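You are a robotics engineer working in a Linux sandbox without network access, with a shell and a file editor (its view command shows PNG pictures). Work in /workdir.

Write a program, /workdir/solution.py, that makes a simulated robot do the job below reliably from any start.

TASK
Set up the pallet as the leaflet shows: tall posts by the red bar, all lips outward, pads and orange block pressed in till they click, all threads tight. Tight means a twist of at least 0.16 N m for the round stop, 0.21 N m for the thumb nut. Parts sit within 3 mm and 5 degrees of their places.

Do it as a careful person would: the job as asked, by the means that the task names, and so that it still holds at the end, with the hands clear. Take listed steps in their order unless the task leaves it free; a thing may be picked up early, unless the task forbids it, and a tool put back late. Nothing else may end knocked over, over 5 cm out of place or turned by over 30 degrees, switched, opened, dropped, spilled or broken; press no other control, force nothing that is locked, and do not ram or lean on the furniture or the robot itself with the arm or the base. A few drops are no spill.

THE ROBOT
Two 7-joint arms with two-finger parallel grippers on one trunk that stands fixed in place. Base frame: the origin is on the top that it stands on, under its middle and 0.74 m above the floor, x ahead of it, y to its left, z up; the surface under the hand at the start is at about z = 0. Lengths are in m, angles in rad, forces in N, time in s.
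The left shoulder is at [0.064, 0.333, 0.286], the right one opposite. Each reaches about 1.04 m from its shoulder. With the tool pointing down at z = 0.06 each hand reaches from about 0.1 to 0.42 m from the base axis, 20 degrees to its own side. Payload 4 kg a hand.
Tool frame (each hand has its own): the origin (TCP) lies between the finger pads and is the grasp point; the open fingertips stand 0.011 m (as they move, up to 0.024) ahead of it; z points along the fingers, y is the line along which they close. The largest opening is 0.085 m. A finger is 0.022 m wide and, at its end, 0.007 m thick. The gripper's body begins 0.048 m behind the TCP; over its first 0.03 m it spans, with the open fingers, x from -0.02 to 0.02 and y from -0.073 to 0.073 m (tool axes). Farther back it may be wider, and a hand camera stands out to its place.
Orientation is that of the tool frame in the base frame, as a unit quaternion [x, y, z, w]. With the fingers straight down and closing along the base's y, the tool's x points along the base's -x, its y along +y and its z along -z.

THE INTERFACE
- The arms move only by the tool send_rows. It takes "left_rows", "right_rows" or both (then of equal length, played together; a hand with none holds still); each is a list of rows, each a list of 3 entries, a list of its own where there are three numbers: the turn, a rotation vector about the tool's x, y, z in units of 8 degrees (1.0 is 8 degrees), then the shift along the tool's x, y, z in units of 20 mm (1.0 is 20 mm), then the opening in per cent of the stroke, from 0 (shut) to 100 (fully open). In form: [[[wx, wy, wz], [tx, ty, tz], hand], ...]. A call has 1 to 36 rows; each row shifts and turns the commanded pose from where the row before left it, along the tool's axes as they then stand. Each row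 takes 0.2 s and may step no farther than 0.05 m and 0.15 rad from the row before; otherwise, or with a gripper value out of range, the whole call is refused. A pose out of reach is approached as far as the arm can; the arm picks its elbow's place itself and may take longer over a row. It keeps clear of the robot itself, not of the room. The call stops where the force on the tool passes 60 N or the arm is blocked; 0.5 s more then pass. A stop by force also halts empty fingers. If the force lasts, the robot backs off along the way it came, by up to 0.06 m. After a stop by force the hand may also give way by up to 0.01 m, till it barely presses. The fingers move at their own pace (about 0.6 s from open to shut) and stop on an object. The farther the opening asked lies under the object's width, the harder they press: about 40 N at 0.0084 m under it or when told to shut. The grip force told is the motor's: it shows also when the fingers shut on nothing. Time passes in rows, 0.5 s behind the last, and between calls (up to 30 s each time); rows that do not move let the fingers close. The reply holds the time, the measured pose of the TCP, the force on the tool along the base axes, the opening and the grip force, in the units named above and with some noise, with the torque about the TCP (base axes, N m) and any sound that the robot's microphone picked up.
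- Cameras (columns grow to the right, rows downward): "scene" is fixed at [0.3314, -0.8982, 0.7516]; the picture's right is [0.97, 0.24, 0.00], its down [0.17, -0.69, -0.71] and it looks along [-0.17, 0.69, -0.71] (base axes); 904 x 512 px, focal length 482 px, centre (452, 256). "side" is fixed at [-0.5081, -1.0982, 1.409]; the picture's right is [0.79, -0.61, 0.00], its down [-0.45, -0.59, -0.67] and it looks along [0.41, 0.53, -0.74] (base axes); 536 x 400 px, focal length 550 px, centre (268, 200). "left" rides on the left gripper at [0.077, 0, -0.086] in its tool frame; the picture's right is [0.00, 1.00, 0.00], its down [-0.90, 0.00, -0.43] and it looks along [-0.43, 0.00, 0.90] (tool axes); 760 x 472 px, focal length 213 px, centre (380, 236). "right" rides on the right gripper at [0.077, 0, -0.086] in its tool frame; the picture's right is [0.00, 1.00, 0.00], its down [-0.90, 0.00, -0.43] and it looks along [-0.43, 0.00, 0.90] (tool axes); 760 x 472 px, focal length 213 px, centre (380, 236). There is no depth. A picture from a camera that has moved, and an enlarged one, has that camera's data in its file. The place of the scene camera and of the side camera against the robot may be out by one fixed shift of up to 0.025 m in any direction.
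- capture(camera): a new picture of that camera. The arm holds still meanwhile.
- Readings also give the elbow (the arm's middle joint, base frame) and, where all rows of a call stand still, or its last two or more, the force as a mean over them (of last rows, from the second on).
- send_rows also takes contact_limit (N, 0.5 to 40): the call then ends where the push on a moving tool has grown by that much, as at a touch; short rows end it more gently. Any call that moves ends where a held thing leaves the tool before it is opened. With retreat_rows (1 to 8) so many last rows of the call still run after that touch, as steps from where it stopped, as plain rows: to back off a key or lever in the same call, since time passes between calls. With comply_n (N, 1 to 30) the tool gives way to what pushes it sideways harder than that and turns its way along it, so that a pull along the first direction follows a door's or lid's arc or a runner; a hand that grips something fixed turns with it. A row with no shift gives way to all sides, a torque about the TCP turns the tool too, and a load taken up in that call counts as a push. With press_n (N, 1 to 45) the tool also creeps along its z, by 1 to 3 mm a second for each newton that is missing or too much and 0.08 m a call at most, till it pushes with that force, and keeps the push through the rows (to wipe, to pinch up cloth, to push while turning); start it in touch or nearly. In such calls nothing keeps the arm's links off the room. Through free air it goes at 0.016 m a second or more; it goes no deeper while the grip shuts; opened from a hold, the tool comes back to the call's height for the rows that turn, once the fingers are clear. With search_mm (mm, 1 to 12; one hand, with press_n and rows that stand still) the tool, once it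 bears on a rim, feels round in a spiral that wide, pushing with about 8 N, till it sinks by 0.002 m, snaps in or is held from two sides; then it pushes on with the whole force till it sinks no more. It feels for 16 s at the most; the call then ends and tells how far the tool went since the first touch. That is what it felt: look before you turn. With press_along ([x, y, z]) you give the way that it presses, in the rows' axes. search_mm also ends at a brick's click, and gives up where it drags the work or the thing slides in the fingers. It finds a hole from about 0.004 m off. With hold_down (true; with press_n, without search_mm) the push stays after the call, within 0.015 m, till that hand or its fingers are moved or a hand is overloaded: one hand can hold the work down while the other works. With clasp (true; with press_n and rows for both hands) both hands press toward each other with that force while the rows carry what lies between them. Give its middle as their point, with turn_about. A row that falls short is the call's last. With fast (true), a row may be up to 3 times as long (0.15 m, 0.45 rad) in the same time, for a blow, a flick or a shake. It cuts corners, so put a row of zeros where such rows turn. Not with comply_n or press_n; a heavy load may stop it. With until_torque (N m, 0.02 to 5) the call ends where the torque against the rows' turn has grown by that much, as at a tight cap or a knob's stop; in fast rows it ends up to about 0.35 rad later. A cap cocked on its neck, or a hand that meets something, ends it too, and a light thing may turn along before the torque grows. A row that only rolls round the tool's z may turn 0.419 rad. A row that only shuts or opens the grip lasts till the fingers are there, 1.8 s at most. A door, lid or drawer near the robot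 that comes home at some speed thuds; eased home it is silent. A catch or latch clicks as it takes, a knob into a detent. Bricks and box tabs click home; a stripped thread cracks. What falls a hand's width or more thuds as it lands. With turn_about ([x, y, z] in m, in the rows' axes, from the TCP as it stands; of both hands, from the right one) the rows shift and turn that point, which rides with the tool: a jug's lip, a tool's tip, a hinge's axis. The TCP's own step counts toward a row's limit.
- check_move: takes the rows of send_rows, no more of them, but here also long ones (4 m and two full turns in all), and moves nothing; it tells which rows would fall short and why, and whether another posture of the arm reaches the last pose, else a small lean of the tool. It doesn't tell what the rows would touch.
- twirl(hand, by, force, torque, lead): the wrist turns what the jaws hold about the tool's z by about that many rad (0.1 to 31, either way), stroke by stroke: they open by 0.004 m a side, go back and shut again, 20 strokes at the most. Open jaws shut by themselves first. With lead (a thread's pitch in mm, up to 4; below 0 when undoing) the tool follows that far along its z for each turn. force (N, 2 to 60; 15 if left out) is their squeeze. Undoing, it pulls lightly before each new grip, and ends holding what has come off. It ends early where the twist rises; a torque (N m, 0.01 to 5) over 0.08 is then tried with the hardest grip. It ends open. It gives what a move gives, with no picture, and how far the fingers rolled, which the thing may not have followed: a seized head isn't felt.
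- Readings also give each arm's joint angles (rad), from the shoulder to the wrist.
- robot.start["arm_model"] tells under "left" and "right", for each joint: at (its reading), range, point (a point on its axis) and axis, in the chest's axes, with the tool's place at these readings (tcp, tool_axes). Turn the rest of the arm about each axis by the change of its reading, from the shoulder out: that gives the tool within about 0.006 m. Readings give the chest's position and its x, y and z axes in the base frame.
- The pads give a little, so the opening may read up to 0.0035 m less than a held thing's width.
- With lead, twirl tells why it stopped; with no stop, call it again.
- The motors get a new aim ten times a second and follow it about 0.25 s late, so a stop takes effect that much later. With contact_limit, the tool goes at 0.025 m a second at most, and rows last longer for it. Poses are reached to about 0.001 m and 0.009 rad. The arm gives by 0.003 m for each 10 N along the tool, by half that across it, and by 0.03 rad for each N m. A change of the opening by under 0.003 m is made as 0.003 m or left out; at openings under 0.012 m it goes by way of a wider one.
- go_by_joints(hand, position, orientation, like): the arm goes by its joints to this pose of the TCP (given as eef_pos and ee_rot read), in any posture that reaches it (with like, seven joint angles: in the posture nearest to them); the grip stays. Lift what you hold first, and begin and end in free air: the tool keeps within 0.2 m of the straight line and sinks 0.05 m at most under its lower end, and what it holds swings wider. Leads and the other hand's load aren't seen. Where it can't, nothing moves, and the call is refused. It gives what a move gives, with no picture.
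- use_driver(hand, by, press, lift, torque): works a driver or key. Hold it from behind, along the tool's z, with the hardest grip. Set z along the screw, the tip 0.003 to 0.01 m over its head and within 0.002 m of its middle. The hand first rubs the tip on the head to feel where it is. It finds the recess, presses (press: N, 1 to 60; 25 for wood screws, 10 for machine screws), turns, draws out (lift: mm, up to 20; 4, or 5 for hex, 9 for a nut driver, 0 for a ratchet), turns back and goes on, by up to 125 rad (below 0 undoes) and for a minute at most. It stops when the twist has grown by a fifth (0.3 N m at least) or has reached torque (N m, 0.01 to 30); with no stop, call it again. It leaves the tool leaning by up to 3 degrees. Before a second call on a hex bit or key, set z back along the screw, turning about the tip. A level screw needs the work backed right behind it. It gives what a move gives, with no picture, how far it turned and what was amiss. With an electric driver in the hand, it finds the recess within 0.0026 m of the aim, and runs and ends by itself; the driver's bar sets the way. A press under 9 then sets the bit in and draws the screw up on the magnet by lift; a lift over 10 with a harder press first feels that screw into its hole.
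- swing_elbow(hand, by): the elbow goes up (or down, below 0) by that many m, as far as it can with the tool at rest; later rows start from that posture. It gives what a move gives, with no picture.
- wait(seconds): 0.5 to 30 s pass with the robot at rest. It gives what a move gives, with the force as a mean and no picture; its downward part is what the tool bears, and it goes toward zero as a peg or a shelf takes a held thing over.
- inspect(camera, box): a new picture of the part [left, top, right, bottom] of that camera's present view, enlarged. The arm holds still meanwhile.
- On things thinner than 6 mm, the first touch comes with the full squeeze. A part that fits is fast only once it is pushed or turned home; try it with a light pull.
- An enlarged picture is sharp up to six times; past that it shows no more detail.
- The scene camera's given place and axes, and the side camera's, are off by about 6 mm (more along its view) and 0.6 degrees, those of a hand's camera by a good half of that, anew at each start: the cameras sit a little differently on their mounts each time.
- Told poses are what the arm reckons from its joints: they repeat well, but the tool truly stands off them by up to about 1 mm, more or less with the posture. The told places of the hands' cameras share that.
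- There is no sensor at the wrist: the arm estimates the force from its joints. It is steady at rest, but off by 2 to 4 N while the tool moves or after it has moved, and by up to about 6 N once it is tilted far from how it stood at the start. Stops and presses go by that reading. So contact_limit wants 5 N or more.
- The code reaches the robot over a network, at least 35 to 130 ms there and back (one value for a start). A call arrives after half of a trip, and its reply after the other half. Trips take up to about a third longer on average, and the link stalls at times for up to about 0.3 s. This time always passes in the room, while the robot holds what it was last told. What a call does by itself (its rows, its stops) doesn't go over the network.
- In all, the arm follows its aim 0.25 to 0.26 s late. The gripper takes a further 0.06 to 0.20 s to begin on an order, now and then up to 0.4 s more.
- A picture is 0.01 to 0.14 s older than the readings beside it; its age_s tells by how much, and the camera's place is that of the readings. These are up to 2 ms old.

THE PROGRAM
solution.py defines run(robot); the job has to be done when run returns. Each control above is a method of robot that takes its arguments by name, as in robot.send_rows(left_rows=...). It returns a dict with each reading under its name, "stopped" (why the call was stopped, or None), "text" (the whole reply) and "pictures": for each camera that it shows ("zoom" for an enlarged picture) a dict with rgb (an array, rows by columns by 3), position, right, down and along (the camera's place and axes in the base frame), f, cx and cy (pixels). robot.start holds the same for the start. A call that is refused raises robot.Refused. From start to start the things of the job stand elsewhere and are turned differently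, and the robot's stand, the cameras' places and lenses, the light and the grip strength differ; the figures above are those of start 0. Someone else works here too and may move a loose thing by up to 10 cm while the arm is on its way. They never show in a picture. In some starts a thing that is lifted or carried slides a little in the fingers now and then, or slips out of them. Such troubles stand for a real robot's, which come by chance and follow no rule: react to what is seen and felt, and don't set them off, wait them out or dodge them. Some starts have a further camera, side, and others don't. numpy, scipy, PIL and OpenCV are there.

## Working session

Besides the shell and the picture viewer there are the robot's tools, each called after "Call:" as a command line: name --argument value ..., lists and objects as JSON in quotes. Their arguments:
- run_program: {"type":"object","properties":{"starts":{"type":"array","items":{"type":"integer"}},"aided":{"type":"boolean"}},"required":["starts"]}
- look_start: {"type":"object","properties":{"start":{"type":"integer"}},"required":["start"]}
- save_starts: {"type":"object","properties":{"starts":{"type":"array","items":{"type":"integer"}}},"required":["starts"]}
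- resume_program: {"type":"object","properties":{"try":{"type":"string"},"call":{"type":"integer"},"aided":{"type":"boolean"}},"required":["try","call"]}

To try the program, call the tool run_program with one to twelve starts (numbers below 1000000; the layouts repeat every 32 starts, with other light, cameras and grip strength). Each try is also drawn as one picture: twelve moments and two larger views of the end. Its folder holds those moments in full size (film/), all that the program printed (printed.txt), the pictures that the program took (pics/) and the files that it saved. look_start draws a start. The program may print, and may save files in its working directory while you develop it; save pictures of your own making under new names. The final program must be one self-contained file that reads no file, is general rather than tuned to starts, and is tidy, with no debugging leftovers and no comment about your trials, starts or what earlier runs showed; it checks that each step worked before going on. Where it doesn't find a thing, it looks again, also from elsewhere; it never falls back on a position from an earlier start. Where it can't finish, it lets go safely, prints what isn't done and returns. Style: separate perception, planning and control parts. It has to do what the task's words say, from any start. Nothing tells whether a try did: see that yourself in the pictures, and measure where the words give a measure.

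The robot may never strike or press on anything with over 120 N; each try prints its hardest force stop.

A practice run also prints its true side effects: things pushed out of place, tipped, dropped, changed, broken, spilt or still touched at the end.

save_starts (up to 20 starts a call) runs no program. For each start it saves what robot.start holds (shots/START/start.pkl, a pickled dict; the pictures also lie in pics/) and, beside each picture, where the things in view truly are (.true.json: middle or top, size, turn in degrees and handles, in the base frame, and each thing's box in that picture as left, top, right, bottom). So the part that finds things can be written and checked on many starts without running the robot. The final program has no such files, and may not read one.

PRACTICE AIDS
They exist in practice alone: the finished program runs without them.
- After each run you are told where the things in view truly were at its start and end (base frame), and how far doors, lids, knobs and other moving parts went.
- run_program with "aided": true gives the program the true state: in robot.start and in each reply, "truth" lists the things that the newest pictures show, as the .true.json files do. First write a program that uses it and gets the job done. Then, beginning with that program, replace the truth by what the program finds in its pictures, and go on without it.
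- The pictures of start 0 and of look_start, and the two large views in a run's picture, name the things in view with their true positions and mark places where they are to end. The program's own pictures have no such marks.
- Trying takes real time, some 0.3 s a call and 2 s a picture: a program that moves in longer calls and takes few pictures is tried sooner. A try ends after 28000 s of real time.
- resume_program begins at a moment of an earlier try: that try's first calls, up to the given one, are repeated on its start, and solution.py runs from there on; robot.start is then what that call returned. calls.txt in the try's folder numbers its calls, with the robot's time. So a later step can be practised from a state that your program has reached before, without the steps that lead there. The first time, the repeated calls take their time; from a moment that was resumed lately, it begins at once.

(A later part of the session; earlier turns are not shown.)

Call:
run_program --starts '[73,74,75,76,77,78,79,80,81,82]'

```text
start 73: the program ran to its end; ended at 1879 s after 885 calls; force stops 0; side effects: none; picture: runs/040_start73/film.png
truly, at the start (base frame, m): pallet deck middle [0.249, 0.087, 0.03], turned 0.0 degrees; tall post middle [0.463, 0.417, 0.019], turned -98.0 degrees; tall post middle [0.369, 0.269, 0.042], turned 143.0 degrees; short post middle [0.149, 0.485, 0.017], turned -174.0 degrees; short post middle [0.051, 0.235, 0.031], turned 21.0 degrees; end bar middle [0.391, -0.108, 0.023], turned -85.0 degrees; rest pad middle [0.238, -0.138, 0.015], turned -85.0 degrees; rest pad middle [0.149, -0.054, 0.009], turned -93.0 degrees; rest pad middle [0.246, -0.238, 0.015], turned -85.0 degrees; rest pad middle [0.166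, -0.284, 0.009], turned 162.0 degrees; data block middle [0.369, -0.271, 0.016], turned -85.0 degrees; round stop middle [0.304, -0.259, 0.031], turned -49.0 degrees; thumb nut middle [0.28, -0.363, 0.009], turned 129.0 degrees; thumb nut middle [0.404, -0.05, 0.009], turned -143.0 degrees; leaflet middle [0.573, 0.093, 0.133], turned -86.0 degrees; bushes bin middle [0.663, -0.36, 0.363], turned -90.0 degrees
truly, at the end (base frame, m): pallet deck middle [0.247, 0.086, 0.03], turned 0.0 degrees; tall post middle [0.179, 0.03, 0.056], turned -180.0 degrees; tall post middle [0.178, 0.142, 0.056], turned 0.0 degrees; short post middle [0.299, 0.031, 0.045], turned 180.0 degrees; short post middle [0.299, 0.143, 0.045], turned 0.0 degrees; end bar middle [0.118, 0.086, 0.036], turned 0.0 degrees; rest pad middle [0.299, 0.14, 0.058], turned 84.0 degrees; rest pad middle [0.178, 0.139, 0.08], turned 84.0 degrees; rest pad middle [0.299, 0.034, 0.058], turned 61.0 degrees; rest pad middle [0.179, 0.033, 0.08], turned 109.0 degrees; data block middle [0.239, 0.086, 0.028], turned -179.0 degrees; round stop middle [0.359, 0.087, 0.056], turned -84.0 degrees; thumb nut middle [0.119, 0.114, 0.054], turned -27.0 degrees; thumb nut middle [0.119, 0.058, 0.054], turned 107.0 degrees; bushes bin middle [0.663, -0.36, 0.363], turned -90.0 degrees; dowels bin middle [0.663, 0.56, 0.363], turned -90.0 degrees
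The pallet is set up.

start 74: the program ran to its end; ended at 1659 s after 748 calls; force stops 0; side effects: none; picture: runs/040_start74/film.png
truly, at the start (base frame, m): pallet deck middle [0.236, 0.005, 0.03], turned -68.0 degrees; tall post middle [0.315, 0.357, 0.048], turned -78.0 degrees; tall post middle [0.411, 0.134, 0.042], turned -3.0 degrees; short post middle [0.227, 0.339, 0.036], turned -78.0 degrees; short post middle [0.245, 0.251, 0.037], turned -78.0 degrees; end bar middle [0.366, -0.24, 0.024], turned 156.0 degrees; rest pad middle [0.157, -0.23, 0.009], turned -4.0 degrees; rest pad middle [0.228, -0.28, 0.015], turned -90.0 degrees; rest pad middle [0.228, -0.33, 0.015], turned -90.0 degrees; rest pad middle [0.168, -0.357, 0.009], turned 146.0 degrees; data block middle [0.289, -0.464, 0.01], turned -174.0 degrees; round stop middle [0.435, -0.398, 0.018], turned 82.0 degrees; thumb nut middle [0.163, -0.279, 0.009], turned -135.0 degrees; thumb nut middle [0.229, -0.471, 0.009], turned 112.0 degrees; bushes bin middle [0.663, -0.46, 0.363], turned -90.0 degrees; leaflet middle [0.562, 0.033, 0.133], turned -86.0 degrees
truly, at the end (base frame, m): pallet deck middle [0.235, 0.005, 0.03], turned -68.0 degrees; tall post middle [0.262, 0.089, 0.056], turned -68.0 degrees; tall post middle [0.158, 0.047, 0.056], turned 112.0 degrees; short post middle [0.307, -0.022, 0.045], turned -68.0 degrees; short post middle [0.203, -0.064, 0.045], turned 112.0 degrees; end bar middle [0.187, 0.124, 0.036], turned -68.0 degrees; rest pad middle [0.259, 0.088, 0.08], turned 145.0 degrees; rest pad middle [0.304, -0.023, 0.058], turned -60.0 degrees; rest pad middle [0.161, 0.048, 0.08], turned 156.0 degrees; rest pad middle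 [0.206, -0.063, 0.058], turned -30.0 degrees; data block middle [0.232, 0.013, 0.028], turned -68.0 degrees; round stop middle [0.278, -0.099, 0.056], turned -6.0 degrees; thumb nut middle [0.213, 0.134, 0.054], turned 119.0 degrees; thumb nut middle [0.161, 0.113, 0.054], turned -108.0 degrees; bushes bin middle [0.663, -0.46, 0.363], turned -90.0 degrees; dowels bin middle [0.663, 0.46, 0.363], turned -90.0 degrees
The pallet is set up.

start 75: the program ran to its end; ended at 2240 s after 1129 calls; force stops 0; side effects: none; picture: runs/040_start75/film.png
truly, at the start (base frame, m): pallet deck middle [0.174, -0.148, 0.03], turned 3.0 degrees; tall post middle [0.313, 0.176, 0.048], turned -84.0 degrees; tall post middle [0.409, 0.012, 0.042], turned 158.0 degrees; short post middle [0.224, 0.167, 0.037], turned -84.0 degrees; short post middle [0.226, -0.032, 0.019], turned -2.0 degrees; end bar middle [0.372, -0.358, 0.012], turned 79.0 degrees; rest pad middle [0.245, -0.402, 0.015], turned -95.0 degrees; rest pad middle [0.24, -0.452, 0.015], turned -95.0 degrees; rest pad middle [0.236, -0.501, 0.015], turned -95.0 degrees; rest pad middle [0.31, -0.653, 0.009], turned -98.0 degrees; data block middle [0.478, -0.545, 0.01], turned -123.0 degrees; round stop middle [0.154, -0.457, 0.018], turned 129.0 degrees; thumb nut middle [0.352, -0.61, 0.014], turned 178.0 degrees; thumb nut middle [0.406, -0.266, 0.009], turned -86.0 degrees; bushes bin middle [0.663, -0.66, 0.363], turned -90.0 degrees; leaflet middle [0.593, -0.205, 0.133], turned -81.0 degrees
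truly, at the end (base frame, m): pallet deck middle [0.174, -0.147, 0.03], turned 3.0 degrees; tall post middle [0.11, -0.207, 0.056], turned -176.0 degrees; tall post middle [0.103, -0.095, 0.056], turned 3.0 degrees; short post middle [0.223, -0.088, 0.045], turned 3.0 degrees; short post middle [0.23, -0.201, 0.045], turned -177.0 degrees; end bar middle [0.047, -0.155, 0.036], turned -177.0 degrees; rest pad middle [0.11, -0.204, 0.08], turned -107.0 degrees; rest pad middle [0.223, -0.091, 0.058], turned 37.0 degrees; rest pad middle [0.23, -0.198, 0.058], turned -93.0 degrees; rest pad middle [0.104, -0.098, 0.08], turned 94.0 degrees; data block middle [0.166, -0.148, 0.028], turned 3.0 degrees; round stop middle [0.286, -0.141, 0.056], turned 131.0 degrees; thumb nut middle [0.048, -0.183, 0.054], turned 136.0 degrees; thumb nut middle [0.045, -0.127, 0.054], turned -42.0 degrees; dowels bin middle [0.663, 0.26, 0.363], turned -90.0 degrees
The pallet is set up.

start 76: the program ran to its end; ended at 1629 s after 785 calls; force stops 0; side effects: none; picture: runs/040_start76/film.png
truly, at the start (base frame, m): pallet deck middle [0.283, 0.106, 0.03], turned -84.0 degrees; tall post middle [0.488, 0.356, 0.042], turned 49.0 degrees; tall post middle [0.441, 0.423, 0.042], turned 92.0 degrees; short post middle [0.324, 0.507, 0.031], turned -18.0 degrees; short post middle [0.231, 0.324, 0.037], turned -86.0 degrees; end bar middle [0.357, -0.126, 0.024], turned -1.0 degrees; rest pad middle [0.094, -0.049, 0.009], turned 108.0 degrees; rest pad middle [0.148, -0.138, 0.009], turned 88.0 degrees; rest pad middle [0.104, -0.213, 0.009], turned 58.0 degrees; rest pad middle [0.374, -0.327, 0.009], turned 153.0 degrees; data block middle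 [0.338, -0.267, 0.016], turned -93.0 degrees; round stop middle [0.134, -0.227, 0.017], turned -64.0 degrees; thumb nut middle [0.432, -0.296, 0.009], turned -59.0 degrees; thumb nut middle [0.307, -0.37, 0.009], turned 40.0 degrees; bushes bin middle [0.663, -0.36, 0.363], turned -90.0 degrees; leaflet middle [0.548, 0.023, 0.133], turned -104.0 degrees
truly, at the end (base frame, m): pallet deck middle [0.283, 0.106, 0.03], turned -84.0 degrees; tall post middle [0.332, 0.18, 0.056], turned -84.0 degrees; tall post middle [0.221, 0.169, 0.056], turned 95.0 degrees; short post middle [0.233, 0.049, 0.045], turned 96.0 degrees; short post middle [0.344, 0.06, 0.045], turned -84.0 degrees; end bar middle [0.27, 0.234, 0.036], turned 96.0 degrees; rest pad middle [0.341, 0.06, 0.058], turned 156.0 degrees; rest pad middle [0.329, 0.18, 0.08], turned 11.0 degrees; rest pad middle [0.236, 0.049, 0.058], turned 62.0 degrees; rest pad middle [0.224, 0.169, 0.08], turned -167.0 degrees; data block middle [0.282, 0.114, 0.028], turned -84.0 degrees; round stop middle [0.294, -0.005, 0.056], turned -16.0 degrees; thumb nut middle [0.298, 0.237, 0.054], turned -127.0 degrees; thumb nut middle [0.242, 0.231, 0.054], turned -38.0 degrees; bushes bin middle [0.663, -0.36, 0.363], turned -90.0 degrees; dowels bin middle [0.663, 0.56, 0.363], turned -90.0 degrees
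The pallet is set up.

start 77: the program ran to its end; ended at 1797 s after 883 calls; force stops 0; side effects: none; picture: runs/040_start77/film.png
truly, at the start (base frame, m): pallet deck middle [0.255, -0.149, 0.03], turned -16.0 degrees; tall post middle [0.334, 0.206, 0.042], turned -2.0 degrees; tall post middle [0.464, 0.059, 0.042], turned 90.0 degrees; short post middle [0.111, 0.077, 0.031], turned -170.0 degrees; short post middle [0.245, 0.045, 0.037], turned -90.0 degrees; end bar middle [0.32, -0.433, 0.024], turned -90.0 degrees; rest pad middle [0.232, -0.301, 0.009], turned -92.0 degrees; rest pad middle [0.228, -0.48, 0.015], turned -90.0 degrees; rest pad middle [0.228, -0.53, 0.015], turned -90.0 degrees; rest pad middle [0.087, -0.556, 0.009], turned -36.0 degrees; data block middle [0.441, -0.562, 0.01], turned -52.0 degrees; round stop middle [0.156, -0.521, 0.018], turned 15.0 degrees; thumb nut middle [0.299, -0.646, 0.009], turned 138.0 degrees; thumb nut middle [0.377, -0.335, 0.009], turned 176.0 degrees; post holder middle [0.29, 0.09, 0.009], turned -90.0 degrees; leaflet middle [0.584, -0.244, 0.133], turned -100.0 degrees
truly, at the end (base frame, m): pallet deck middle [0.255, -0.149, 0.03], turned -16.0 degrees; tall post middle [0.205, -0.076, 0.056], turned -16.0 degrees; tall post middle [0.174, -0.185, 0.056], turned 164.0 degrees; short post middle [0.319, -0.11, 0.045], turned -16.0 degrees; short post middle [0.289, -0.218, 0.045], turned 164.0 degrees; end bar middle [0.132, -0.114, 0.036], turned -16.0 degrees; rest pad middle [0.204, -0.079, 0.08], turned -129.0 degrees; rest pad middle [0.29, -0.215, 0.058], turned 83.0 degrees; rest pad middle [0.319, -0.113, 0.058], turned 54.0 degrees; rest pad middle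 [0.175, -0.182, 0.08], turned 175.0 degrees; data block middle [0.247, -0.147, 0.028], turned 165.0 degrees; round stop middle [0.362, -0.18, 0.056], turned 108.0 degrees; thumb nut middle [0.124, -0.141, 0.054], turned -178.0 degrees; thumb nut middle [0.139, -0.087, 0.054], turned -178.0 degrees; dowels bin middle [0.663, 0.26, 0.363], turned -90.0 degrees
The pallet is set up.

start 78: the program ran to its end; ended at 1874 s after 856 calls; force stops 0; side effects: none; picture: runs/040_start78/film.png
truly, at the start (base frame, m): pallet deck middle [0.29, 0.1, 0.03], turned -90.0 degrees; tall post middle [0.299, 0.54, 0.042], turned 148.0 degrees; tall post middle [0.436, 0.387, 0.017], turned 4.0 degrees; short post middle [0.137, 0.448, 0.019], turned 65.0 degrees; short post middle [0.165, 0.26, 0.019], turned -37.0 degrees; end bar middle [0.312, -0.151, 0.024], turned -94.0 degrees; rest pad middle [0.116, -0.016, 0.009], turned -149.0 degrees; rest pad middle [0.217, -0.192, 0.015], turned -94.0 degrees; rest pad middle [0.153, -0.255, 0.009], turned -82.0 degrees; rest pad middle [0.093, -0.193, 0.009], turned 45.0 degrees; data block middle [0.338, -0.417, 0.01], turned 29.0 degrees; round stop middle [0.404, -0.116, 0.018], turned 135.0 degrees; thumb nut middle [0.42, -0.257, 0.009], turned 44.0 degrees; thumb nut middle [0.213, -0.312, 0.022], turned -62.0 degrees; leaflet middle [0.546, 0.157, 0.133], turned -92.0 degrees; bushes bin middle [0.663, -0.36, 0.363], turned -90.0 degrees
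truly, at the end (base frame, m): pallet deck middle [0.29, 0.1, 0.03], turned -90.0 degrees; tall post middle [0.346, 0.168, 0.056], turned -90.0 degrees; tall post middle [0.233, 0.168, 0.056], turned 90.0 degrees; short post middle [0.346, 0.048, 0.045], turned -89.0 degrees; short post middle [0.234, 0.047, 0.045], turned 90.0 degrees; end bar middle [0.29, 0.228, 0.036], turned -90.0 degrees; rest pad middle [0.236, 0.168, 0.08], turned 16.0 degrees; rest pad middle [0.343, 0.048, 0.058], turned -119.0 degrees; rest pad middle [0.237, 0.047, 0.058], turned -100.0 degrees; rest pad middle [0.343, 0.168, 0.08], turned 158.0 degrees; data block middle [0.29, 0.108, 0.028], turned 90.0 degrees; round stop middle [0.29, -0.012, 0.056], turned 102.0 degrees; thumb nut middle [0.261, 0.227, 0.054], turned 10.0 degrees; thumb nut middle [0.317, 0.228, 0.054], turned -116.0 degrees; bushes bin middle [0.663, -0.36, 0.363], turned -90.0 degrees; dowels bin middle [0.663, 0.56, 0.363], turned -90.0 degrees
The pallet is set up.

start 79: the program ran to its end; ended at 1594 s after 765 calls; force stops 0; side effects: none; picture: runs/040_start79/film.png
truly, at the start (base frame, m): pallet deck middle [0.321, 0.215, 0.03], turned -100.0 degrees; tall post middle [0.438, 0.511, 0.042], turned 144.0 degrees; tall post middle [0.329, 0.446, 0.048], turned -92.0 degrees; short post middle [0.241, 0.539, 0.037], turned -92.0 degrees; short post middle [0.082, 0.47, 0.031], turned 88.0 degrees; end bar middle [0.301, -0.008, 0.024], turned -132.0 degrees; rest pad middle [0.141, 0.084, 0.009], turned -29.0 degrees; rest pad middle [0.228, -0.08, 0.015], turned -90.0 degrees; rest pad middle [0.151, -0.145, 0.009], turned -164.0 degrees; rest pad middle [0.092,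 -0.084, 0.009], turned -42.0 degrees; data block middle [0.292, -0.237, 0.01], turned -169.0 degrees; round stop middle [0.278, -0.129, 0.031], turned 94.0 degrees; thumb nut middle [0.154, 0.008, 0.009], turned 44.0 degrees; thumb nut middle [0.167, -0.078, 0.009], turned 96.0 degrees; pad board middle [0.29, -0.105, 0.007], turned -90.0 degrees; post holder middle [0.285, 0.493, 0.009], turned -92.0 degrees
truly, at the end (base frame, m): pallet deck middle [0.321, 0.216, 0.03], turned -100.0 degrees; tall post middle [0.278, 0.293, 0.056], turned 80.0 degrees; tall post middle [0.388, 0.273, 0.056], turned -100.0 degrees; short post middle [0.367, 0.154, 0.045], turned -100.0 degrees; short post middle [0.257, 0.175, 0.045], turned 80.0 degrees; end bar middle [0.343, 0.342, 0.036], turned -100.0 degrees; rest pad middle [0.281, 0.292, 0.08], turned -141.0 degrees; rest pad middle [0.26, 0.174, 0.058], turned -157.0 degrees; rest pad middle [0.385, 0.274, 0.08], turned -92.0 degrees; rest pad middle [0.364, 0.155, 0.058], turned 136.0 degrees; data block middle [0.322, 0.224, 0.028], turned -99.0 degrees; round stop middle [0.301, 0.105, 0.056], turned -74.0 degrees; thumb nut middle [0.371, 0.337, 0.054], turned 178.0 degrees; thumb nut middle [0.315, 0.347, 0.054], turned -5.0 degrees; bushes bin middle [0.663, -0.26, 0.363], turned -90.0 degrees
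The pallet is set up.

start 80: the program ran to its end; ended at 1641 s after 791 calls; force stops 0; side effects: none; picture: runs/040_start80/film.png
truly, at the start (base frame, m): pallet deck middle [0.297, -0.019, 0.03], turned 84.0 degrees; tall post middle [0.325, 0.44, 0.017], turned -98.0 degrees; tall post middle [0.429, 0.204, 0.042], turned -18.0 degrees; short post middle [0.061, 0.202, 0.031], turned 77.0 degrees; short post middle [0.246, 0.137, 0.019], turned 20.0 degrees; end bar middle [0.352, -0.249, 0.024], turned -93.0 degrees; rest pad middle [0.132, -0.26, 0.009], turned -164.0 degrees; rest pad middle [0.228, -0.28, 0.015], turned -90.0 degrees; rest pad middle [0.228, -0.33, 0.015], turned -90.0 degrees; rest pad middle [0.286, -0.455, 0.009], turned -155.0 degrees; data block middle [0.502, -0.371, 0.01], turned -144.0 degrees; round stop middle [0.389, -0.437, 0.018], turned 156.0 degrees; thumb nut middle [0.168, -0.326, 0.009], turned -141.0 degrees; thumb nut middle [0.168, -0.412, 0.009], turned -93.0 degrees; bushes bin middle [0.663, -0.46, 0.363], turned -90.0 degrees; leaflet middle [0.563, -0.065, 0.133], turned -83.0 degrees
truly, at the end (base frame, m): pallet deck middle [0.297, -0.018, 0.03], turned 84.0 degrees; tall post middle [0.346, -0.092, 0.056], turned -96.0 degrees; tall post middle [0.235, -0.08, 0.056], turned 84.0 degrees; short post middle [0.247, 0.04, 0.045], turned 84.0 degrees; short post middle [0.359, 0.028, 0.045], turned -96.0 degrees; end bar middle [0.284, -0.146, 0.036], turned 84.0 degrees; rest pad middle [0.237, -0.08, 0.08], turned -69.0 degrees; rest pad middle [0.25, 0.04, 0.058], turned 92.0 degrees; rest pad middle [0.356, 0.028, 0.058], turned -147.0 degrees; rest pad middle [0.343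, -0.091, 0.08], turned -123.0 degrees; data block middle [0.297, -0.026, 0.028], turned 84.0 degrees; round stop middle [0.309, 0.093, 0.056], turned 63.0 degrees; thumb nut middle [0.256, -0.142, 0.054], turned -47.0 degrees; thumb nut middle [0.312, -0.148, 0.054], turned 39.0 degrees; bushes bin middle [0.663, -0.46, 0.363], turned -90.0 degrees; dowels bin middle [0.663, 0.46, 0.363], turned -90.0 degrees
The pallet is set up.

start 81: the program ran to its end; ended at 1937 s after 923 calls; force stops 0; side effects: none; picture: runs/040_start81/film.png
truly, at the start (base frame, m): pallet deck middle [0.217, -0.131, 0.03], turned 1.0 degrees; tall post middle [0.476, 0.209, 0.042], turned 125.0 degrees; tall post middle [0.434, -0.007, 0.034], turned -5.0 degrees; short post middle [0.087, 0.13, 0.031], turned -12.0 degrees; short post middle [0.266, 0.027, 0.037], turned -82.0 degrees; end bar middle [0.367, -0.432, 0.024], turned -78.0 degrees; rest pad middle [0.296, -0.295, 0.009], turned 14.0 degrees; rest pad middle [0.228, -0.48, 0.015], turned -90.0 degrees; rest pad middle [0.071, -0.458, 0.009], turned 115.0 degrees; rest pad middle [0.168, -0.561, 0.009], turned -10.0 degrees; data block middle [0.383, -0.697, 0.01], turned 164.0 degrees; round stop middle [0.362, -0.373, 0.025], turned 25.0 degrees; thumb nut middle [0.219, -0.301, 0.009], turned 95.0 degrees; thumb nut middle [0.354, -0.637, 0.009], turned 28.0 degrees; post holder middle [0.305, 0.078, 0.009], turned -82.0 degrees; leaflet middle [0.557, -0.17, 0.133], turned -88.0 degrees
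truly, at the end (base frame, m): pallet deck middle [0.216, -0.131, 0.03], turned 1.0 degrees; tall post middle [0.147, -0.076, 0.056], turned 1.0 degrees; tall post middle [0.149, -0.188, 0.056], turned -179.0 degrees; short post middle [0.27, -0.185, 0.045], turned -179.0 degrees; short post middle [0.268, -0.074, 0.045], turned 1.0 degrees; end bar middle [0.089, -0.133, 0.036], turned -179.0 degrees; rest pad middle [0.147, -0.079, 0.08], turned 8.0 degrees; rest pad middle [0.268, -0.077, 0.058], turned 40.0 degrees; rest pad middle [0.27, -0.182, 0.058], turned 77.0 degrees; rest pad middle [0.149, -0.185, 0.08], turned 107.0 degrees; data block middle [0.208, -0.131, 0.028], turned 1.0 degrees; round stop middle [0.328, -0.129, 0.056], turned -48.0 degrees; thumb nut middle [0.088, -0.105, 0.054], turned -170.0 degrees; thumb nut middle [0.089, -0.161, 0.054], turned 145.0 degrees; dowels bin middle [0.663, 0.26, 0.363], turned -90.0 degrees
The pallet is set up.

start 82: the program ran to its end; ended at 2106 s after 986 calls; force stops 0; side effects: none; picture: runs/040_start82/film.png
truly, at the start (base frame, m): pallet deck middle [0.236, 0.099, 0.03], turned 165.0 degrees; tall post middle [0.355, 0.483, 0.042], turned -123.0 degrees; tall post middle [0.443, 0.353, 0.042], turned 86.0 degrees; short post middle [0.129, 0.389, 0.019], turned -94.0 degrees; short post middle [0.237, 0.283, 0.037], turned -90.0 degrees; end bar middle [0.36, -0.154, 0.024], turned -97.0 degrees; rest pad middle [0.114, -0.178, 0.009], turned 15.0 degrees; rest pad middle [0.237, -0.213, 0.015], turned -91.0 degrees; rest pad middle [0.237, -0.263, 0.015], turned -91.0 degrees; rest pad middle [0.197, -0.426, 0.009], turned -131.0 degrees; data block middle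 [0.356, -0.308, 0.016], turned -91.0 degrees; round stop middle [0.154, -0.29, 0.018], turned 175.0 degrees; thumb nut middle [0.301, -0.203, 0.022], turned 133.0 degrees; thumb nut middle [0.396, -0.392, 0.009], turned -71.0 degrees; bushes bin middle [0.663, -0.41, 0.363], turned -90.0 degrees; leaflet middle [0.548, 0.059, 0.133], turned -97.0 degrees
truly, at the end (base frame, m): pallet deck middle [0.236, 0.1, 0.03], turned 165.0 degrees; tall post middle [0.316, 0.137, 0.056], turned -15.0 degrees; tall post middle [0.288, 0.029, 0.056], turned 165.0 degrees; short post middle [0.2, 0.168, 0.045], turned -15.0 degrees; short post middle [0.172, 0.06, 0.045], turned 165.0 degrees; end bar middle [0.361, 0.068, 0.036], turned -15.0 degrees; rest pad middle [0.2, 0.165, 0.058], turned 113.0 degrees; rest pad middle [0.172, 0.062, 0.058], turned -141.0 degrees; rest pad middle [0.316, 0.134, 0.08], turned -110.0 degrees; rest pad middle [0.289, 0.032, 0.08], turned 64.0 degrees; data block middle [0.244, 0.098, 0.028], turned 165.0 degrees; round stop middle [0.128, 0.129, 0.056], turned 58.0 degrees; thumb nut middle [0.353, 0.041, 0.054], turned 0.0 degrees; thumb nut middle [0.367, 0.095, 0.054], turned -77.0 degrees; bushes bin middle [0.663, -0.41, 0.363], turned -90.0 degrees; dowels bin middle [0.663, 0.51, 0.363], turned -90.0 degrees
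The pallet is set up.
```

```bash
cd /workdir; for d in runs/040_start*; do echo "## $d  clicks: $(grep -c 'snap' $d/log.txt) proof: $(grep -c 'rose to the torque' $d/log.txt)"; grep -n "TROUBLE\|doubtful\|dumped\|stopped \|shove\|Traceback\|gone " $d/log.txt | cut -c1-170; done; grep -h "locate post" runs/040*/log.txt | awk '{print $4}' | sort -n | uniq -c | head -5; cat tools/drops.py
```

```text
## runs/040_start73  clicks: 5 proof: 0
192:348s/323 stopped stopped in row 8 (right hand): it sank and bears again, or is held from two sides; the commanded pose is now the measured one 0.0241
193:349s/323 press 9 {'search_mm': 4} off [-0.6  0.5 -0.5] [-1.44 -0.36  2.42]  stopped in row 8 (right hand): it sank and bears again, or is held from two sides; the com
392:1325s/743 TROUBLE tall post the tall post is not where it was
540:1563s/870 TROUBLE short post the short post has shifted
## runs/040_start74  clicks: 5 proof: 0
150:258s/243 stopped stopped in row 8 (right hand): it sank and bears again, or is held from two sides; the commanded pose is now the measured one 0.024
151:259s/244 press 9 {'search_mm': 4} off [ 0.2 -1.1  0.3] [0.83 1.03 3.76]  stopped in row 8 (right hand): it sank and bears again, or is held from two sides; the comman
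249:661s/403 stopped stopped in row 8 (right hand): it sank and bears again, or is held from two sides; the commanded pose is now the measured one 0.0276
250:662s/404 press 9 {'search_mm': 4} off [ 0.3 -0.9  4.9] [0.45 0.93 3.61]  stopped in row 8 (right hand): it sank and bears again, or is held from two sides; the comman
## runs/040_start75  clicks: 5 proof: 0
25:24s/92 TROUBLE survey no place to look from
183:297s/343 hop right dq 0.93 dp 258.2 [-0.6  0.1  0.1 -0.1  0.1 -0.2  0.9] stopped (right hand): the held thing left the tool; the commanded pose is now the measured on
184:297s/343 TROUBLE block the block is not where it was
238:386s/382 TROUBLE block the block has shifted
260:422s/397 stopped stopped in row 5 (right hand): the held thing left the tool; the commanded pose is now the measured one 0.0
261:423s/398 TROUBLE block the block is not where it was
490:1078s/722 stopped stopped in row 8 (right hand): it sank and bears again, or is held from two sides; the commanded pose is now the measured one 0.0272
491:1079s/722 press 9 {'search_mm': 4} off [-0.9  1.   6.2] [ 0.5  -0.05  3.15]  stopped in row 8 (right hand): it sank and bears again, or is held from two sides; the co
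546:1375s/865 TROUBLE stop the stop cannot be set down as it is held
549:1405s/885 dumped at [ 392.2 -262.    44.8][-179.7    0.  -135.1]
550:1408s/886 TROUBLE stop the stop is not where it was
603:1483s/928 stopped stopped in row 8 (left hand): it sank and bears again, or is held from two sides; the commanded pose is now the measured one 0.0347
604:1484s/929 press 9 {'search_mm': 4} off [0.1 1.1 5.2] [-0.05 -1.01 -2.33]  stopped in row 8 (left hand): it sank and bears again, or is held from two sides; the comman
## runs/040_start76  clicks: 5 proof: 0
192:314s/307 stopped stopped in row 8 (right hand): it sank and bears again, or is held from two sides; the commanded pose is now the measured one 0.0241
193:315s/307 press 9 {'search_mm': 4} off [-0.9  0.5 -0.6] [-0.12 -0.82  1.69]  stopped in row 8 (right hand): it sank and bears again, or is held from two sides; the com
268:671s/447 stopped stopped in row 8 (right hand): it sank and bears again, or is held from two sides; the commanded pose is now the measured one 0.0275
269:672s/447 press 9 {'search_mm': 4} off [-0.4  1.3  5.3] [-0.17  2.54 -0.33]  stopped in row 8 (right hand): it sank and bears again, or is held from two sides; the com
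345:1042s/614 stopped stopped in row 8 (right hand): it sank and bears again, or is held from two sides; the commanded pose is now the measured one 0.0345
346:1044s/615 press 9 {'search_mm': 4} off [-0.7  1.   4.4] [-0.83  0.21  1.18]  stopped in row 8 (right hand): it sank and bears again, or is held from two sides; the co
## runs/040_start77  clicks: 5 proof: 0
317:752s/504 stopped stopped in row 8 (right hand): it sank and bears again, or is held from two sides; the commanded pose is now the measured one 0.0275
318:753s/505 press 9 {'search_mm': 4} off [-0.7 -0.4  5.2] [-2.13  1.5  -3.5 ]  stopped in row 8 (right hand): it sank and bears again, or is held from two sides; the com
554:1512s/873 hop right dq 0.88 dp 356.2 [-0.9 -0.1  0.   0.3 -0.1 -0.1 -0.3] stopped (right hand): the held thing left the tool; the commanded pose is now the measured o
555:1512s/873 TROUBLE pad the pad is not where it was
671:1686s/977 stopped stopped in row 8 (right hand): it sank and bears again, or is held from two sides; the commanded pose is now the measured one 0.0185
672:1687s/978 press 9 {'search_mm': 4} off [-1.5 -1.2  0.5] [ 1.54  2.48 -0.23]  stopped in row 8 (right hand): it sank and bears again, or is held from two sides; the co
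## runs/040_start78  clicks: 5 proof: 0
158:282s/289 stopped stopped in row 8 (right hand): it sank and bears again, or is held from two sides; the commanded pose is now the measured one 0.0239
159:283s/290 press 9 {'search_mm': 4} off [-0.1 -2.1 -0.8] [1.28 0.95 1.66]  stopped in row 8 (right hand): it sank and bears again, or is held from two sides; the comman
270:696s/456 stopped stopped in row 8 (right hand): it sank and bears again, or is held from two sides; the commanded pose is now the measured one 0.027
271:697s/457 press 9 {'search_mm': 4} off [-3.4 -1.2  1.4] [ 1.57 -0.09  2.17]  stopped in row 8 (right hand): it sank and bears again, or is held from two sides; the com
423:1389s/783 doubtful hover
## runs/040_start79  clicks: 5 proof: 0
## runs/040_start80  clicks: 5 proof: 0
## runs/040_start81  clicks: 5 proof: 0
211:413s/342 stopped stopped in row 8 (left hand): it sank and bears again, or is held from two sides; the commanded pose is now the measured one 0.0242
212:414s/342 press 9 {'search_mm': 4} off [ 0.4 -0.4 -0.6] [1.04 1.07 0.32]  stopped in row 8 (left hand): it sank and bears again, or is held from two sides; the command
352:1099s/630 TROUBLE stop the stop is not where it was
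## runs/040_start82  clicks: 5 proof: 0
189:360s/325 stopped stopped in row 8 (left hand): it sank and bears again, or is held from two sides; the commanded pose is now the measured one 0.0241
190:361s/325 press 9 {'search_mm': 4} off [ 0.5  0.2 -0.1] [-1.58  1.7   2.14]  stopped in row 8 (left hand): it sank and bears again, or is held from two sides; the comm
306:1012s/595 stopped stopped in row 3 (left hand): the held thing left the tool; the commanded pose is now the measured one 0.0
307:1013s/596 TROUBLE stop the stop is not where it was
330:1032s/604 gone pad
449:1383s/765 stopped stopped in row 3 (left hand): the held thing left the tool; the commanded pose is now the measured one 0.0
450:1384s/766 TROUBLE tall post the tall post is not where it was
536:1527s/839 stopped stopped in row 3 (right hand): the held thing left the tool; the commanded pose is now the measured one 0.0
537:1528s/839 TROUBLE tall post the tall post is not where it was
      1 0.69
      2 0.77
      2 0.78
      3 0.8
      6 0.81
exec(open('/workdir/tools/dev.py').read())
import re
def vec(s): return np.array(s.split(),float)
for f in sorted(glob.glob('/workdir/runs/0[23]*/log.txt')):
    L=open(f).read().split('\n'); kin=None
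    for i,l in enumerate(L):
        if 'left the tool' in l and (' hop ' in l or ' stopped stopped' in l):
            if kin is None:
                try: st=pickle.load(open(f.replace('log.txt','rec.pkl'),'rb'))['start']
                except Exception: break
                kin={h:Kinematics(st['arm_model'][h],np.array(st['chest position'])) for h in SIDES}
            side='left' if 'left hand' in l else 'right'
            fr=next(x for x in L[i::-1] if ' from [' in x); a,b=[vec(x) for x in re.findall(r'\[([^\]]*)\]',fr)[:2]]
            g=next(x for x in L[i::-1] if ' gripped ' in x); kind=re.search(r'gripped ([a-z ]+?) \d',g).group(1)
            P=kin[side].forward(np.array([a,b]))[:,:3,3]*1e3
            dp=float(re.search(r'dp ([\d.]+)',l).group(1)) if ' hop ' in l else None
            fo=next((x for x in L[i:] if re.search(f' found {kind} 0\\.[6-9]',x)),None)
            Q=vec(re.search(r'\[([^\]]*)\]',fo).group(1)) if fo else None
            at=P[1]+unit(P[0]-P[1])*dp if dp is not None else P[1]
            print(f[14:26],l.split('/')[0],'after',int(l.split('s/')[0])-int(g.split('s/')[0]),kind,'hop' if dp is not None else 'rows',P[0].round(),P[1].round(),dp,'->',None if Q is None else (Q.round(),round(np.linalg.norm((Q-at)[:2]))))
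```

```bash
cd /workdir && sed -n 1,60p runs/040_start75/log.txt | cut -c1-190; echo ......; sed -n 525,560p runs/040_start75/log.txt | grep -v " from \| hop " | cut -c1-200; echo .....; sed -n 412,440p runs/040_start78/log.txt | grep -v " from \| hop " | cut -c1-200; grep -c "rose to" runs/040*/log.txt
```

```text
2s/2 from [-0.56  0.37  0.22  1.36 -0.08  1.42 -2.38] to [-0.56  0.36  0.22  1.21 -0.08  1.58 -2.38]
4s/2 hop right dq 0.01 dp 0.4 [ 0. -0.  0.  0. -0. -0.  0.] None
4s/2 from [-0.56  0.36  0.23  1.21 -0.08  1.58 -2.38] to [-0.28  0.1   0.11  1.26 -0.04  1.17 -2.38]
6s/2 hop right dq 0.02 dp 0.6 [-0.  0. -0. -0.  0.  0. -0.] None
6s/2 from [-0.29  0.1   0.09  1.25 -0.03  1.17 -2.39] to [ 0.   -0.16  0.    1.3   0.    0.76 -2.38]
7s/3 hop right dq 0.03 dp 0.5 [-0. -0. -0. -0. -0.  0.  0.] None
7s/3 from [-0.02 -0.16 -0.02  1.3  -0.01  0.76 -2.37] to [ 0.   -0.2   0.    1.5   0.    0.6  -2.38]
9s/3 hop right dq 0.03 dp 0.1 [-0.  0. -0. -0. -0. -0.  0.] None
9s/3 from [ 0.91  0.66  0.24  0.87 -0.15  1.63  2.41] to [ 0.83  0.64  0.    0.74 -0.31  1.68  2.33]
10s/4 hop left dq 0.04 dp 0.4 [-0.  0. -0. -0.  0.  0. -0.] None
11s/6 from [ 0.82  0.65 -0.04  0.74 -0.29  1.68  2.32] to [ 0.96  0.28  0.    1.23 -0.05  1.7   2.52]
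14s/6 hop left dq 0.09 dp 0.2 [-0.1  0.  -0.1  0.   0.  -0.  -0. ] None
15s/9 from [ 0.9   0.28 -0.09  1.23 -0.02  1.69  2.5 ] to [ 1.3   0.82 -0.    0.82  0.14  0.78  0.05]
23s/10 hop left dq 0.02 dp 0.2 [ 0. -0.  0.  0. -0. -0.  0.] None
24s/16 off the way True
24s/22 off the way True
24s/26 off the way True
24s/30 off the way True
24s/34 off the way True
24s/43 off the way True
24s/56 off the way True
24s/71 off the way True
24s/81 off the way True
24s/92 off the way True
24s/92 TROUBLE survey no place to look from
24s/110 off the way True
24s/126 off the way True
56s/134 from [1.31 0.82 0.02 0.82 0.12 0.78 0.07] to [ 1.23  0.51  0.    0.89 -0.02  1.77  1.32]
60s/135 hop left dq 0.04 dp 0.4 [-0. -0. -0.  0.  0. -0. -0.] None
61s/140 from [ 1.22  0.51 -0.04  0.89  0.    1.76  1.3 ] to [ 0.49  0.38  0.    1.14 -0.05  1.42 -0.94]
69s/141 hop left dq 0.0 dp 0.6 [-0. -0. -0. -0.  0.  0. -0.] None
70s/145 from [ 0.49  0.38 -0.    1.14 -0.05  1.42 -0.94] to [ 1.    0.7  -0.    0.87 -0.33  1.15 -0.85]
72s/146 hop left dq 0.02 dp 0.8 [-0. -0. -0.  0.  0. -0. -0.] None
74s/150 from [ 1.    0.7  -0.02  0.88 -0.32  1.13 -0.85] to [ 0.5   0.25 -0.01  1.19 -0.16  0.87 -0.85]
76s/151 hop left dq 0.0 dp 0.5 [-0.  0. -0.  0. -0.  0. -0.] None
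76s/151 from [ 0.5   0.25 -0.01  1.19 -0.16  0.87 -0.86] to [ 0.   -0.2   0.    1.5   0.    0.6  -0.85]
78s/151 hop left dq 0.04 dp 0.3 [ 0. -0.  0. -0.  0.  0. -0.] None
78s/151 from [-0.03 -0.2  -0.02  1.5  -0.02  0.6  -2.35] to [-0.03 -0.06 -0.02  0.95 -0.01  1.01 -2.37]
81s/152 hop right dq 0.01 dp 0.8 [-0.  0. -0. -0. -0.  0.  0.] None
81s/152 from [-0.04 -0.06 -0.03  0.95 -0.01  1.01 -2.37] to [-0.47  0.26 -0.01  0.86 -0.03  1.42 -1.7 ]
83s/153 hop right dq 0.08 dp 0.5 [ 0.  -0.   0.1  0.  -0.  -0.   0. ] None
83s/153 from [-0.42  0.26  0.07  0.87 -0.06  1.42 -1.68] to [-0.91  0.59  0.    0.77 -0.04  1.83 -1.04]
86s/154 hop right dq 0.06 dp 0.2 [ 0.  -0.   0.1  0.  -0.  -0.   0. ] None
87s/158 from [-0.88  0.58  0.06  0.77 -0.07  1.83 -1.02] to [-0.54 -0.03 -0.07  1.06  0.13  1.83 -0.47]
90s/159 hop right dq 0.06 dp 0.4 [-0.1  0.  -0.1  0.  -0.  -0.   0. ] None
90s/159 from [-0.6  -0.03 -0.13  1.06  0.12  1.83 -0.46] to [ 0.43  0.02 -0.06  1.29  0.07  1.58  0.02]
93s/160 hop right dq 0.07 dp 0.8 [-0.1  0.  -0.1 -0.   0.   0.  -0. ] None
93s/160 from [ 0.37  0.02 -0.13  1.29  0.08  1.58  0.02] to [1.46 0.07 0.   1.52 0.02 1.33 0.51]
96s/161 hop right dq 0.03 dp 0.9 [-0. -0. -0.  0.  0. -0. -0.] None
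98s/164 from [ 1.44  0.06 -0.02  1.53  0.02  1.33  0.5 ] to [ 1.81 -0.39 -0.07  1.87  0.1   1.63  0.7 ]
100s/165 hop right dq 0.06 dp 0.6 [-0.1 -0.  -0.   0.  -0.  -0.   0. ] None
100s/165 from [ 1.75 -0.39 -0.1   1.87  0.09  1.63  0.73] to [ 2.31 -0.36 -0.39  1.83 -0.04  1.65  0.82]
102s/165 hop right dq 0.06 dp 0.6 [-0.1 -0.  -0.   0.  -0.   0.   0. ] None
103s/178 large leaflet 0.87 [ 593.6 -204.9   -0. ][ -0.   -0.  -80.5]
103s/183 large deck 0.93 [ 175.4 -150.5   26. ][-0.   0.   3.2]
103s/184 from [ 2.25 -0.37 -0.41  1.83 -0.06  1.65  0.85] to [ 1.29 -0.03  0.    2.13  0.12  1.19  0.81]
111s/186 hop right dq 0.03 dp 0.2 [ 0. -0.  0.  0.  0. -0.  0.] None
111s/186 from [ 1.33 -0.03  0.04  2.14  0.12  1.19  0.81] to [1.29 0.06 0.   2.24 0.14 1.   0.78]
112s/186 hop right dq 0.02 dp 0.6 [ 0. -0.  0.  0. -0. -0.  0.] None
114s/188 from [1.31 0.05 0.02 2.24 0.14 1.   0.78] to [ 0.46  0.1   0.    2.25 -0.27  1.02 -0.02]
......
1312s/830 twirl None 0.3 18 [0.4 1.6 0.8] 2.36 41.6 
1330s/837 twirl the twist at the wrist ros 0.3 60 [-0.1  0.2  1. ] 0.4 41.2 
1345s/844 twirl the twist at the wrist ros 0.6 60 [ 0.5  0.5 -0.3] 0.33 41.2 
1348s/846 locate deck 0.96 168 [ 0.2 -0.1 -0.  -0.8 -0.  -0.7]
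1348s/846 on seat nut 0.89 168 [  0.    0.   -0.1   0.8   0.7 -32.2]
1348s/846 ===== stop
1348s/849 plan right [ 391.9 -291.4   17.5][-90. -90.   0.] cost 9.0 grasp [  0.  -13.2  21.4][-0. 60. 90.] 0.0 pick 0.7
1364s/855 confirm stop 0.94 170 [ 1.  -0.3  1.5  4.4  0.3 -7.2]
1367s/856 descent None [ 0.8 -0.8  1.1  1.3  1.5  3.9] [ 1.3 -0.6  0. ]
1370s/857 gripped stop 34.7 [ 0.16 -0.44 -0.8 ] 44.2
1375s/860 in hand 0.91 171 [ 0.3 -0.  -0.1  1.   2.9 11.9] 34.7
1375s/865 TROUBLE stop the stop cannot be set down as it is held
1405s/885 dumped at [ 392.2 -262.    44.8][-179.7    0.  -135.1]
1408s/886 TROUBLE stop the stop is not where it was
1424s/894 there? leaflet 264 298
1424s/894 there? leaflet 264 298
.....
1360s/762   firm 0.71 1.4 slid 0.84 [-0.8  2.8 -0.3]
1360s/762 in hand 0.84 138 [ -1.8   0.8   2.2   0.7 -44.9   0.2] 38.0
1360s/763 locate deck 0.93 139 [-0.   0.8  0.2 -0.4  0.6  0.8]
1364s/766   firm 0.8 0.7 slid 0.69 [-0.1 -0.5 -0.1]
1364s/766 in hand 0.8 140 [-0.8  0.1  0.2 -1.9 -4.8 -1.1] 38.0
1364s/766 locate deck 0.82 140 [-0.2 -0.2  0.   0.1  0.1  0.4]
1368s/768 press 7 {} off [ 0.4  0.4 11.5] [1.95 0.87 3.16]  None
1370s/770 press 7 {} off [ 0.4  0.4 11.5] [1.87 0.8  5.97]  None
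1387s/781 press 9 {'search_mm': 4} off [-0.1 -1.8 10.2] [ 1.27 -0.25  7.  ]  None
1389s/783   firm 0.39 0.1 slid 0.92 [ -0.3   1.5 -10. ]
1389s/783 in hand 0.92 141 [  5.5   0.4   8.5  -3.2 -30.    4.1] 38.0
1389s/783 doubtful hover
1391s/786   firm 0.45 0.7 slid 0.93 [-0.3  1.3 -9.7]
1391s/786 in hand 0.93 142 [  5.6   0.3   8.   -5.  -24.9   3.1] 38.0
1395s/788 in hand 0.92 143 [-0.  -0.   0.   1.5 -0.6 -2. ] 38.0
1395s/789 locate deck 0.94 144 [-0.1 -0.1  0.  -0.4 -0.  -0.3]
1398s/791 in hand 0.88 145 [ 0.2 -0.5  0.1 -0.9 -2.3  2.9] 38.0
1398s/792 locate deck 0.83 145 [ 0.2  0.3 -0.1 -0.  -0.  -0.3]
1402s/794 press 7 {} off [-0.1  0.2  2.1] [ 2.61 -0.02 -0.4 ]  None
1404s/796 press 7 {} off [-0.   0.3 -0.3] [3.69 0.13 4.5 ]  None
1406s/797 press 7 {} off [-0.   0.3 -0.3] [3.64 0.15 6.05]  None
1412s/800 locate deck 0.89 146 [-0.2 -0.1  0.   0.   0.1 -0. ]
1412s/800 on seat tall post 0.92 146 [ 0.   0.2 -0.2 -1.2  0.8 -4.1]
1412s/800 ===== short post
1412s/801 plan left Station cost 5.0 grasp [ 0.  -6.3 41.8][180.  30. -90.] 0.5 pick 3.4
1412s/803 plan right [ 451.8 -139.5   12. ][  0.   0. 180.] cost 9.4 grasp [ 0.  14.6 30.4][180.  60.  90.] 0.3 pick 0.6
runs/040_start73/log.txt:0
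runs/040_start74/log.txt:0
runs/040_start75/log.txt:0
runs/040_start76/log.txt:0
runs/040_start77/log.txt:0
runs/040_start78/log.txt:0
runs/040_start79/log.txt:0
runs/040_start80/log.txt:0
runs/040_start81/log.txt:0
runs/040_start82/log.txt:0
```

```bash
cd /workdir && cat src/41_stance.py src/40_space.py
```

```text
def stances(scene, arm, targets, earlier, distance, rng, variety=0.0):
    """Postures, with their worth, from which the hand's camera adds most to what earlier views show of the targets."""
    def sharpness(eye):
        return np.minimum(1.15 * distance / np.linalg.norm(targets - eye, axis=1), 1) ** 2

    screens = scene.screens()
    known = [(view, view.sees(targets) * ~screens.hide(targets, view.eye) * sharpness(view.eye)) for view in earlier]
    need = np.prod([1 - 0.7 * seen for _, seen in known] + [np.ones(len(targets))], 0) + 1e-6
    count = 1500
    aims = targets[rng.choice(len(targets), count, p=need / need.sum())]
    lean = rng.uniform(0, 0.9, (count, 1)) * unit(rng.normal(size=(count, 3)) * (1, 1, 0))
    axes = rot(lean) @ rot(rng.uniform(-np.pi, np.pi, (count, 1)) * Z) @ DOWN
    tools = pose(aims - axes @ (CAMERA[:3, 3] + distance * unit((-0.25, 0, 1))), axes)
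    space = scene.space(arm, parked=True)
    tools = tools[(np.abs(apply(inverse(scene.bench), tools[:, :3, 3])[:, :2]) < BENCH + 0.03).all(1)]
    tools = tools[space.hand_room(tools, hand_skin(85, 0.02)) > 0.025]
    postures, costs = space.postures(tools, swivels=SWIVELS[:3])
    costs += 0.25 * np.abs(postures - arm.q).max(1)
    screens += scene.trunk + joined(other.parked().links() for other in scene.arms if other is not arm)
    own_hand, rated = hand(arm.gap)[:-3], []
    for k in np.flatnonzero(costs < 2.2)[:200]:
        camera = tools[k] @ CAMERA
        eye, local = camera[:3, 3], apply(inverse(camera), targets)
        gain = (np.abs(local[:, :2]) < local[:, 2:] * (1.6, 1.0)).all(1) * sharpness(eye)
        gain *= ~(screens + own_hand.moved(tools[k]) + replace(arm, q=postures[k]).links()[:2]).hide(targets, eye)
        for view, seen in known:
            apart = np.linalg.norm(unit(targets - eye) - unit(targets - view.eye), axis=1)
            gain *= 1 - seen * (0.5 + 0.4 * ramp(apart, 0.7, 0))
            gain *= 1 - variety * ramp(angle_between(camera, view.pose), 2, 0)
        rated.append((gain.sum() * np.exp(-0.3 * costs[k]), k))
    return [(worth, postures[k]) for worth, k in sorted(rated, reverse=True)[:5] if worth > 0]


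# =============================================================================
# Planning
# =============================================================================

SWIVELS = (0, 0.35, -0.35, 0.7, -0.7, 1.05, -1.05)
BALLS = np.array([(link, share, radius) for link, radius, shares in ((0, 0.06, np.linspace(0.42, 1, 6)),
                                                                     (1, 0.053, np.linspace(0.15, 1, 7)),
                                                                     (2, 0.048, (0.15, 0.3))) for share in shares])


class Space:
    """Where one arm can go among the obstacles."""

    def __init__(self, arm, bench, floor, standing):
        self.arm, self.kinematics, self.bench = arm, arm.kinematics, bench
        self.standing, self.obstacles = standing, floor + standing

    def hand_room(self, tools, points, floor=True):
        """For each tool pose, how far the points that ride with the tool keep from the obstacles."""
        obstacles = self.obstacles if floor else self.standing
        rooms = [obstacles.distance(apply(tools[k:k + 400].astype(np.float32), points.astype(np.float32)), 0.03).min(1)
                 for k in range(0, len(tools), 400)]
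        return np.concatenate(rooms) if rooms else np.zeros(0)

    def arm_room(self, q):
        """For each posture, how far the links keep from the obstacles, and the hand from the upper arm."""
        joints, tool = self.kinematics.joints(q)
        chain = np.concatenate([joints[:, [1, 3, 5]], tool[:, None, :3, 3]], 1)
        link, share = BALLS[:, 0].astype(int), BALLS[:, 1, None]
        balls = chain[:, link] * (1 - share) + chain[:, link + 1] * share
        room = (self.obstacles.distance(balls, 0.12) - BALLS[:, 2]).min(1)
        corners = apply(tool, rectangle(0.15, 0.14, -0.08, (0.02, 0))) - chain[:, :1]
        corners = np.concatenate([corners, tool[:, None, :3, 3] - chain[:, :1]], 1)
        upper = (chain[:, 1] - chain[:, 0])[:, None]
        along = np.clip((corners * upper).sum(2) / (upper ** 2).sum(2), 0, 1)[..., None]
        return np.minimum(room, np.linalg.norm(corners - along * upper, axis=2).min(1) - 0.06)

    def strain(self, q, room):
        """The cost of postures that come near the joints' ends or the obstacles."""
        play = self.kinematics.play(q)
        cost = 1.5 * ramp(play, 0.3, 0) ** 2 + 2 * ramp(room, 0.05, 0.01)
        return np.where((play > 0.05) & (room > 0.012), cost, np.inf)

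    def postures(self, tools, exact=True, swivels=SWIVELS):
        """The best posture for each tool pose, and its cost (infinite where there is none)."""
        best, costs = np.zeros((len(tools), 7)), np.full(len(tools), np.inf)
        wrist = tools[:, :3, 3] - self.kinematics.hand * tools[:, :3, 2]
        span = np.linalg.norm(wrist - self.kinematics.shoulder, axis=1)
        within = (span > 0.24) & (span < 0.735)
        for swivel in swivels:
            todo = np.flatnonzero(within & (costs > 0.3 + 0.6 * abs(swivel)))
            q = self.kinematics.guess(tools[todo], swivel)
            ok = self.kinematics.play(q) > (0 if exact else 0.1)
            todo, q = todo[ok], q[ok]
            if exact and len(todo):
                q, ok = self.kinematics.follow(q, tools[todo], 4)
                todo, q = todo[ok], q[ok]
            if len(todo):
                cost = self.strain(q, self.arm_room(q)) + 0.6 * abs(swivel)
                better = cost < costs[todo]
                best[todo[better]], costs[todo[better]] = q[better], cost[better]
        return best, costs

    def glide(self, q, tools):
        """Follows the tool through poses as rows would: the postures reached, as far as they are sound."""
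        reached = []
        for tool in tools:
            (q,), (ok,) = self.kinematics.follow(q[None], tool[None])
            if not ok or self.arm_room(q[None])[0] < 0.008:
                break
            reached.append(q)
        return reached

    def path(self, goal, points, rng, laden=False):
        """Postures that lead clear of everything from the arm's own to the goal, or None.

        A laden hand also keeps over the bench.
        """
        def room_at(q):
            tools = self.kinematics.forward(q)
            inside = (BENCH - np.abs(apply(inverse(self.bench), tools[:, :3, 3])[:, :2])).min(1)
            return np.min([self.arm_room(q), self.hand_room(tools, points), inside / 3 + (not laden)], 0)

        def free(a, b):
            q = np.linspace(a, b, int(np.abs(b - a).max() / 0.03) + 2)
            away = np.abs(q[:, None] - ends).max(2)
            return (room_at(q) > np.minimum((at_ends - 2 * MM + 0.04 * away).min(1), 0.022)).all()

        ends = np.array([self.arm.q, goal])
        tools, at_ends = self.kinematics.forward(ends), room_at(ends)
        if free(*ends):
            return [goal]
        for height in (0.05, 0.12, 0.2):
            raised, ok = self.kinematics.follow(ends, shifted(tools, height * Z), 8)
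            way = [ends[0], *raised[ok], goal]
            if all(free(a, b) for a, b in zip(way, way[1:])):
                return self._shortened(way, free)
        trees = [[(end, None)] for end in ends]
        low, high = self.kinematics.limits.T + [[0.1], [-0.1]]
        for k in range(1500):
            aim = np.clip(ends[0] + rng.random() * (goal - ends[0]) + rng.normal(0, 0.3 + k / 800, 7), low, high)
            first = self._grow(trees[k % 2], aim, free, 1)
            second = self._grow(trees[1 - k % 2], first[0], free, 20)
            if second[0] is first[0]:
                halves = [self._branch(node) for node in ((first, second) if k % 2 == 0 else (second, first))]
                return self._shortened(halves[0][::-1] + halves[1][1:], free)
        return None

    @staticmethod
    def _grow(tree, aim, free, steps):
        node = min(tree, key=lambda item: np.abs(item[0] - aim).sum())
        for _ in range(steps):
            far = np.abs(aim - node[0]).max()
            q = aim if far < 0.5 else node[0] + (aim - node[0]) * 0.5 / far
            if node[0] is aim or not free(node[0], q):
                break
            node = (q, node)
            tree.append(node)
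        return node

    @staticmethod
    def _branch(node):
        postures = []
        while node:
            postures.append(node[0])
            node = node[1]
        return postures

    @staticmethod
    def _shortened(way, free):
        kept, k = [], 0
        while k < len(way) - 1:
            k = next((j for j in range(len(way) - 1, k + 1, -1) if free(way[k], way[j])), k + 1)
            kept.append(way[k])
        return kept
```

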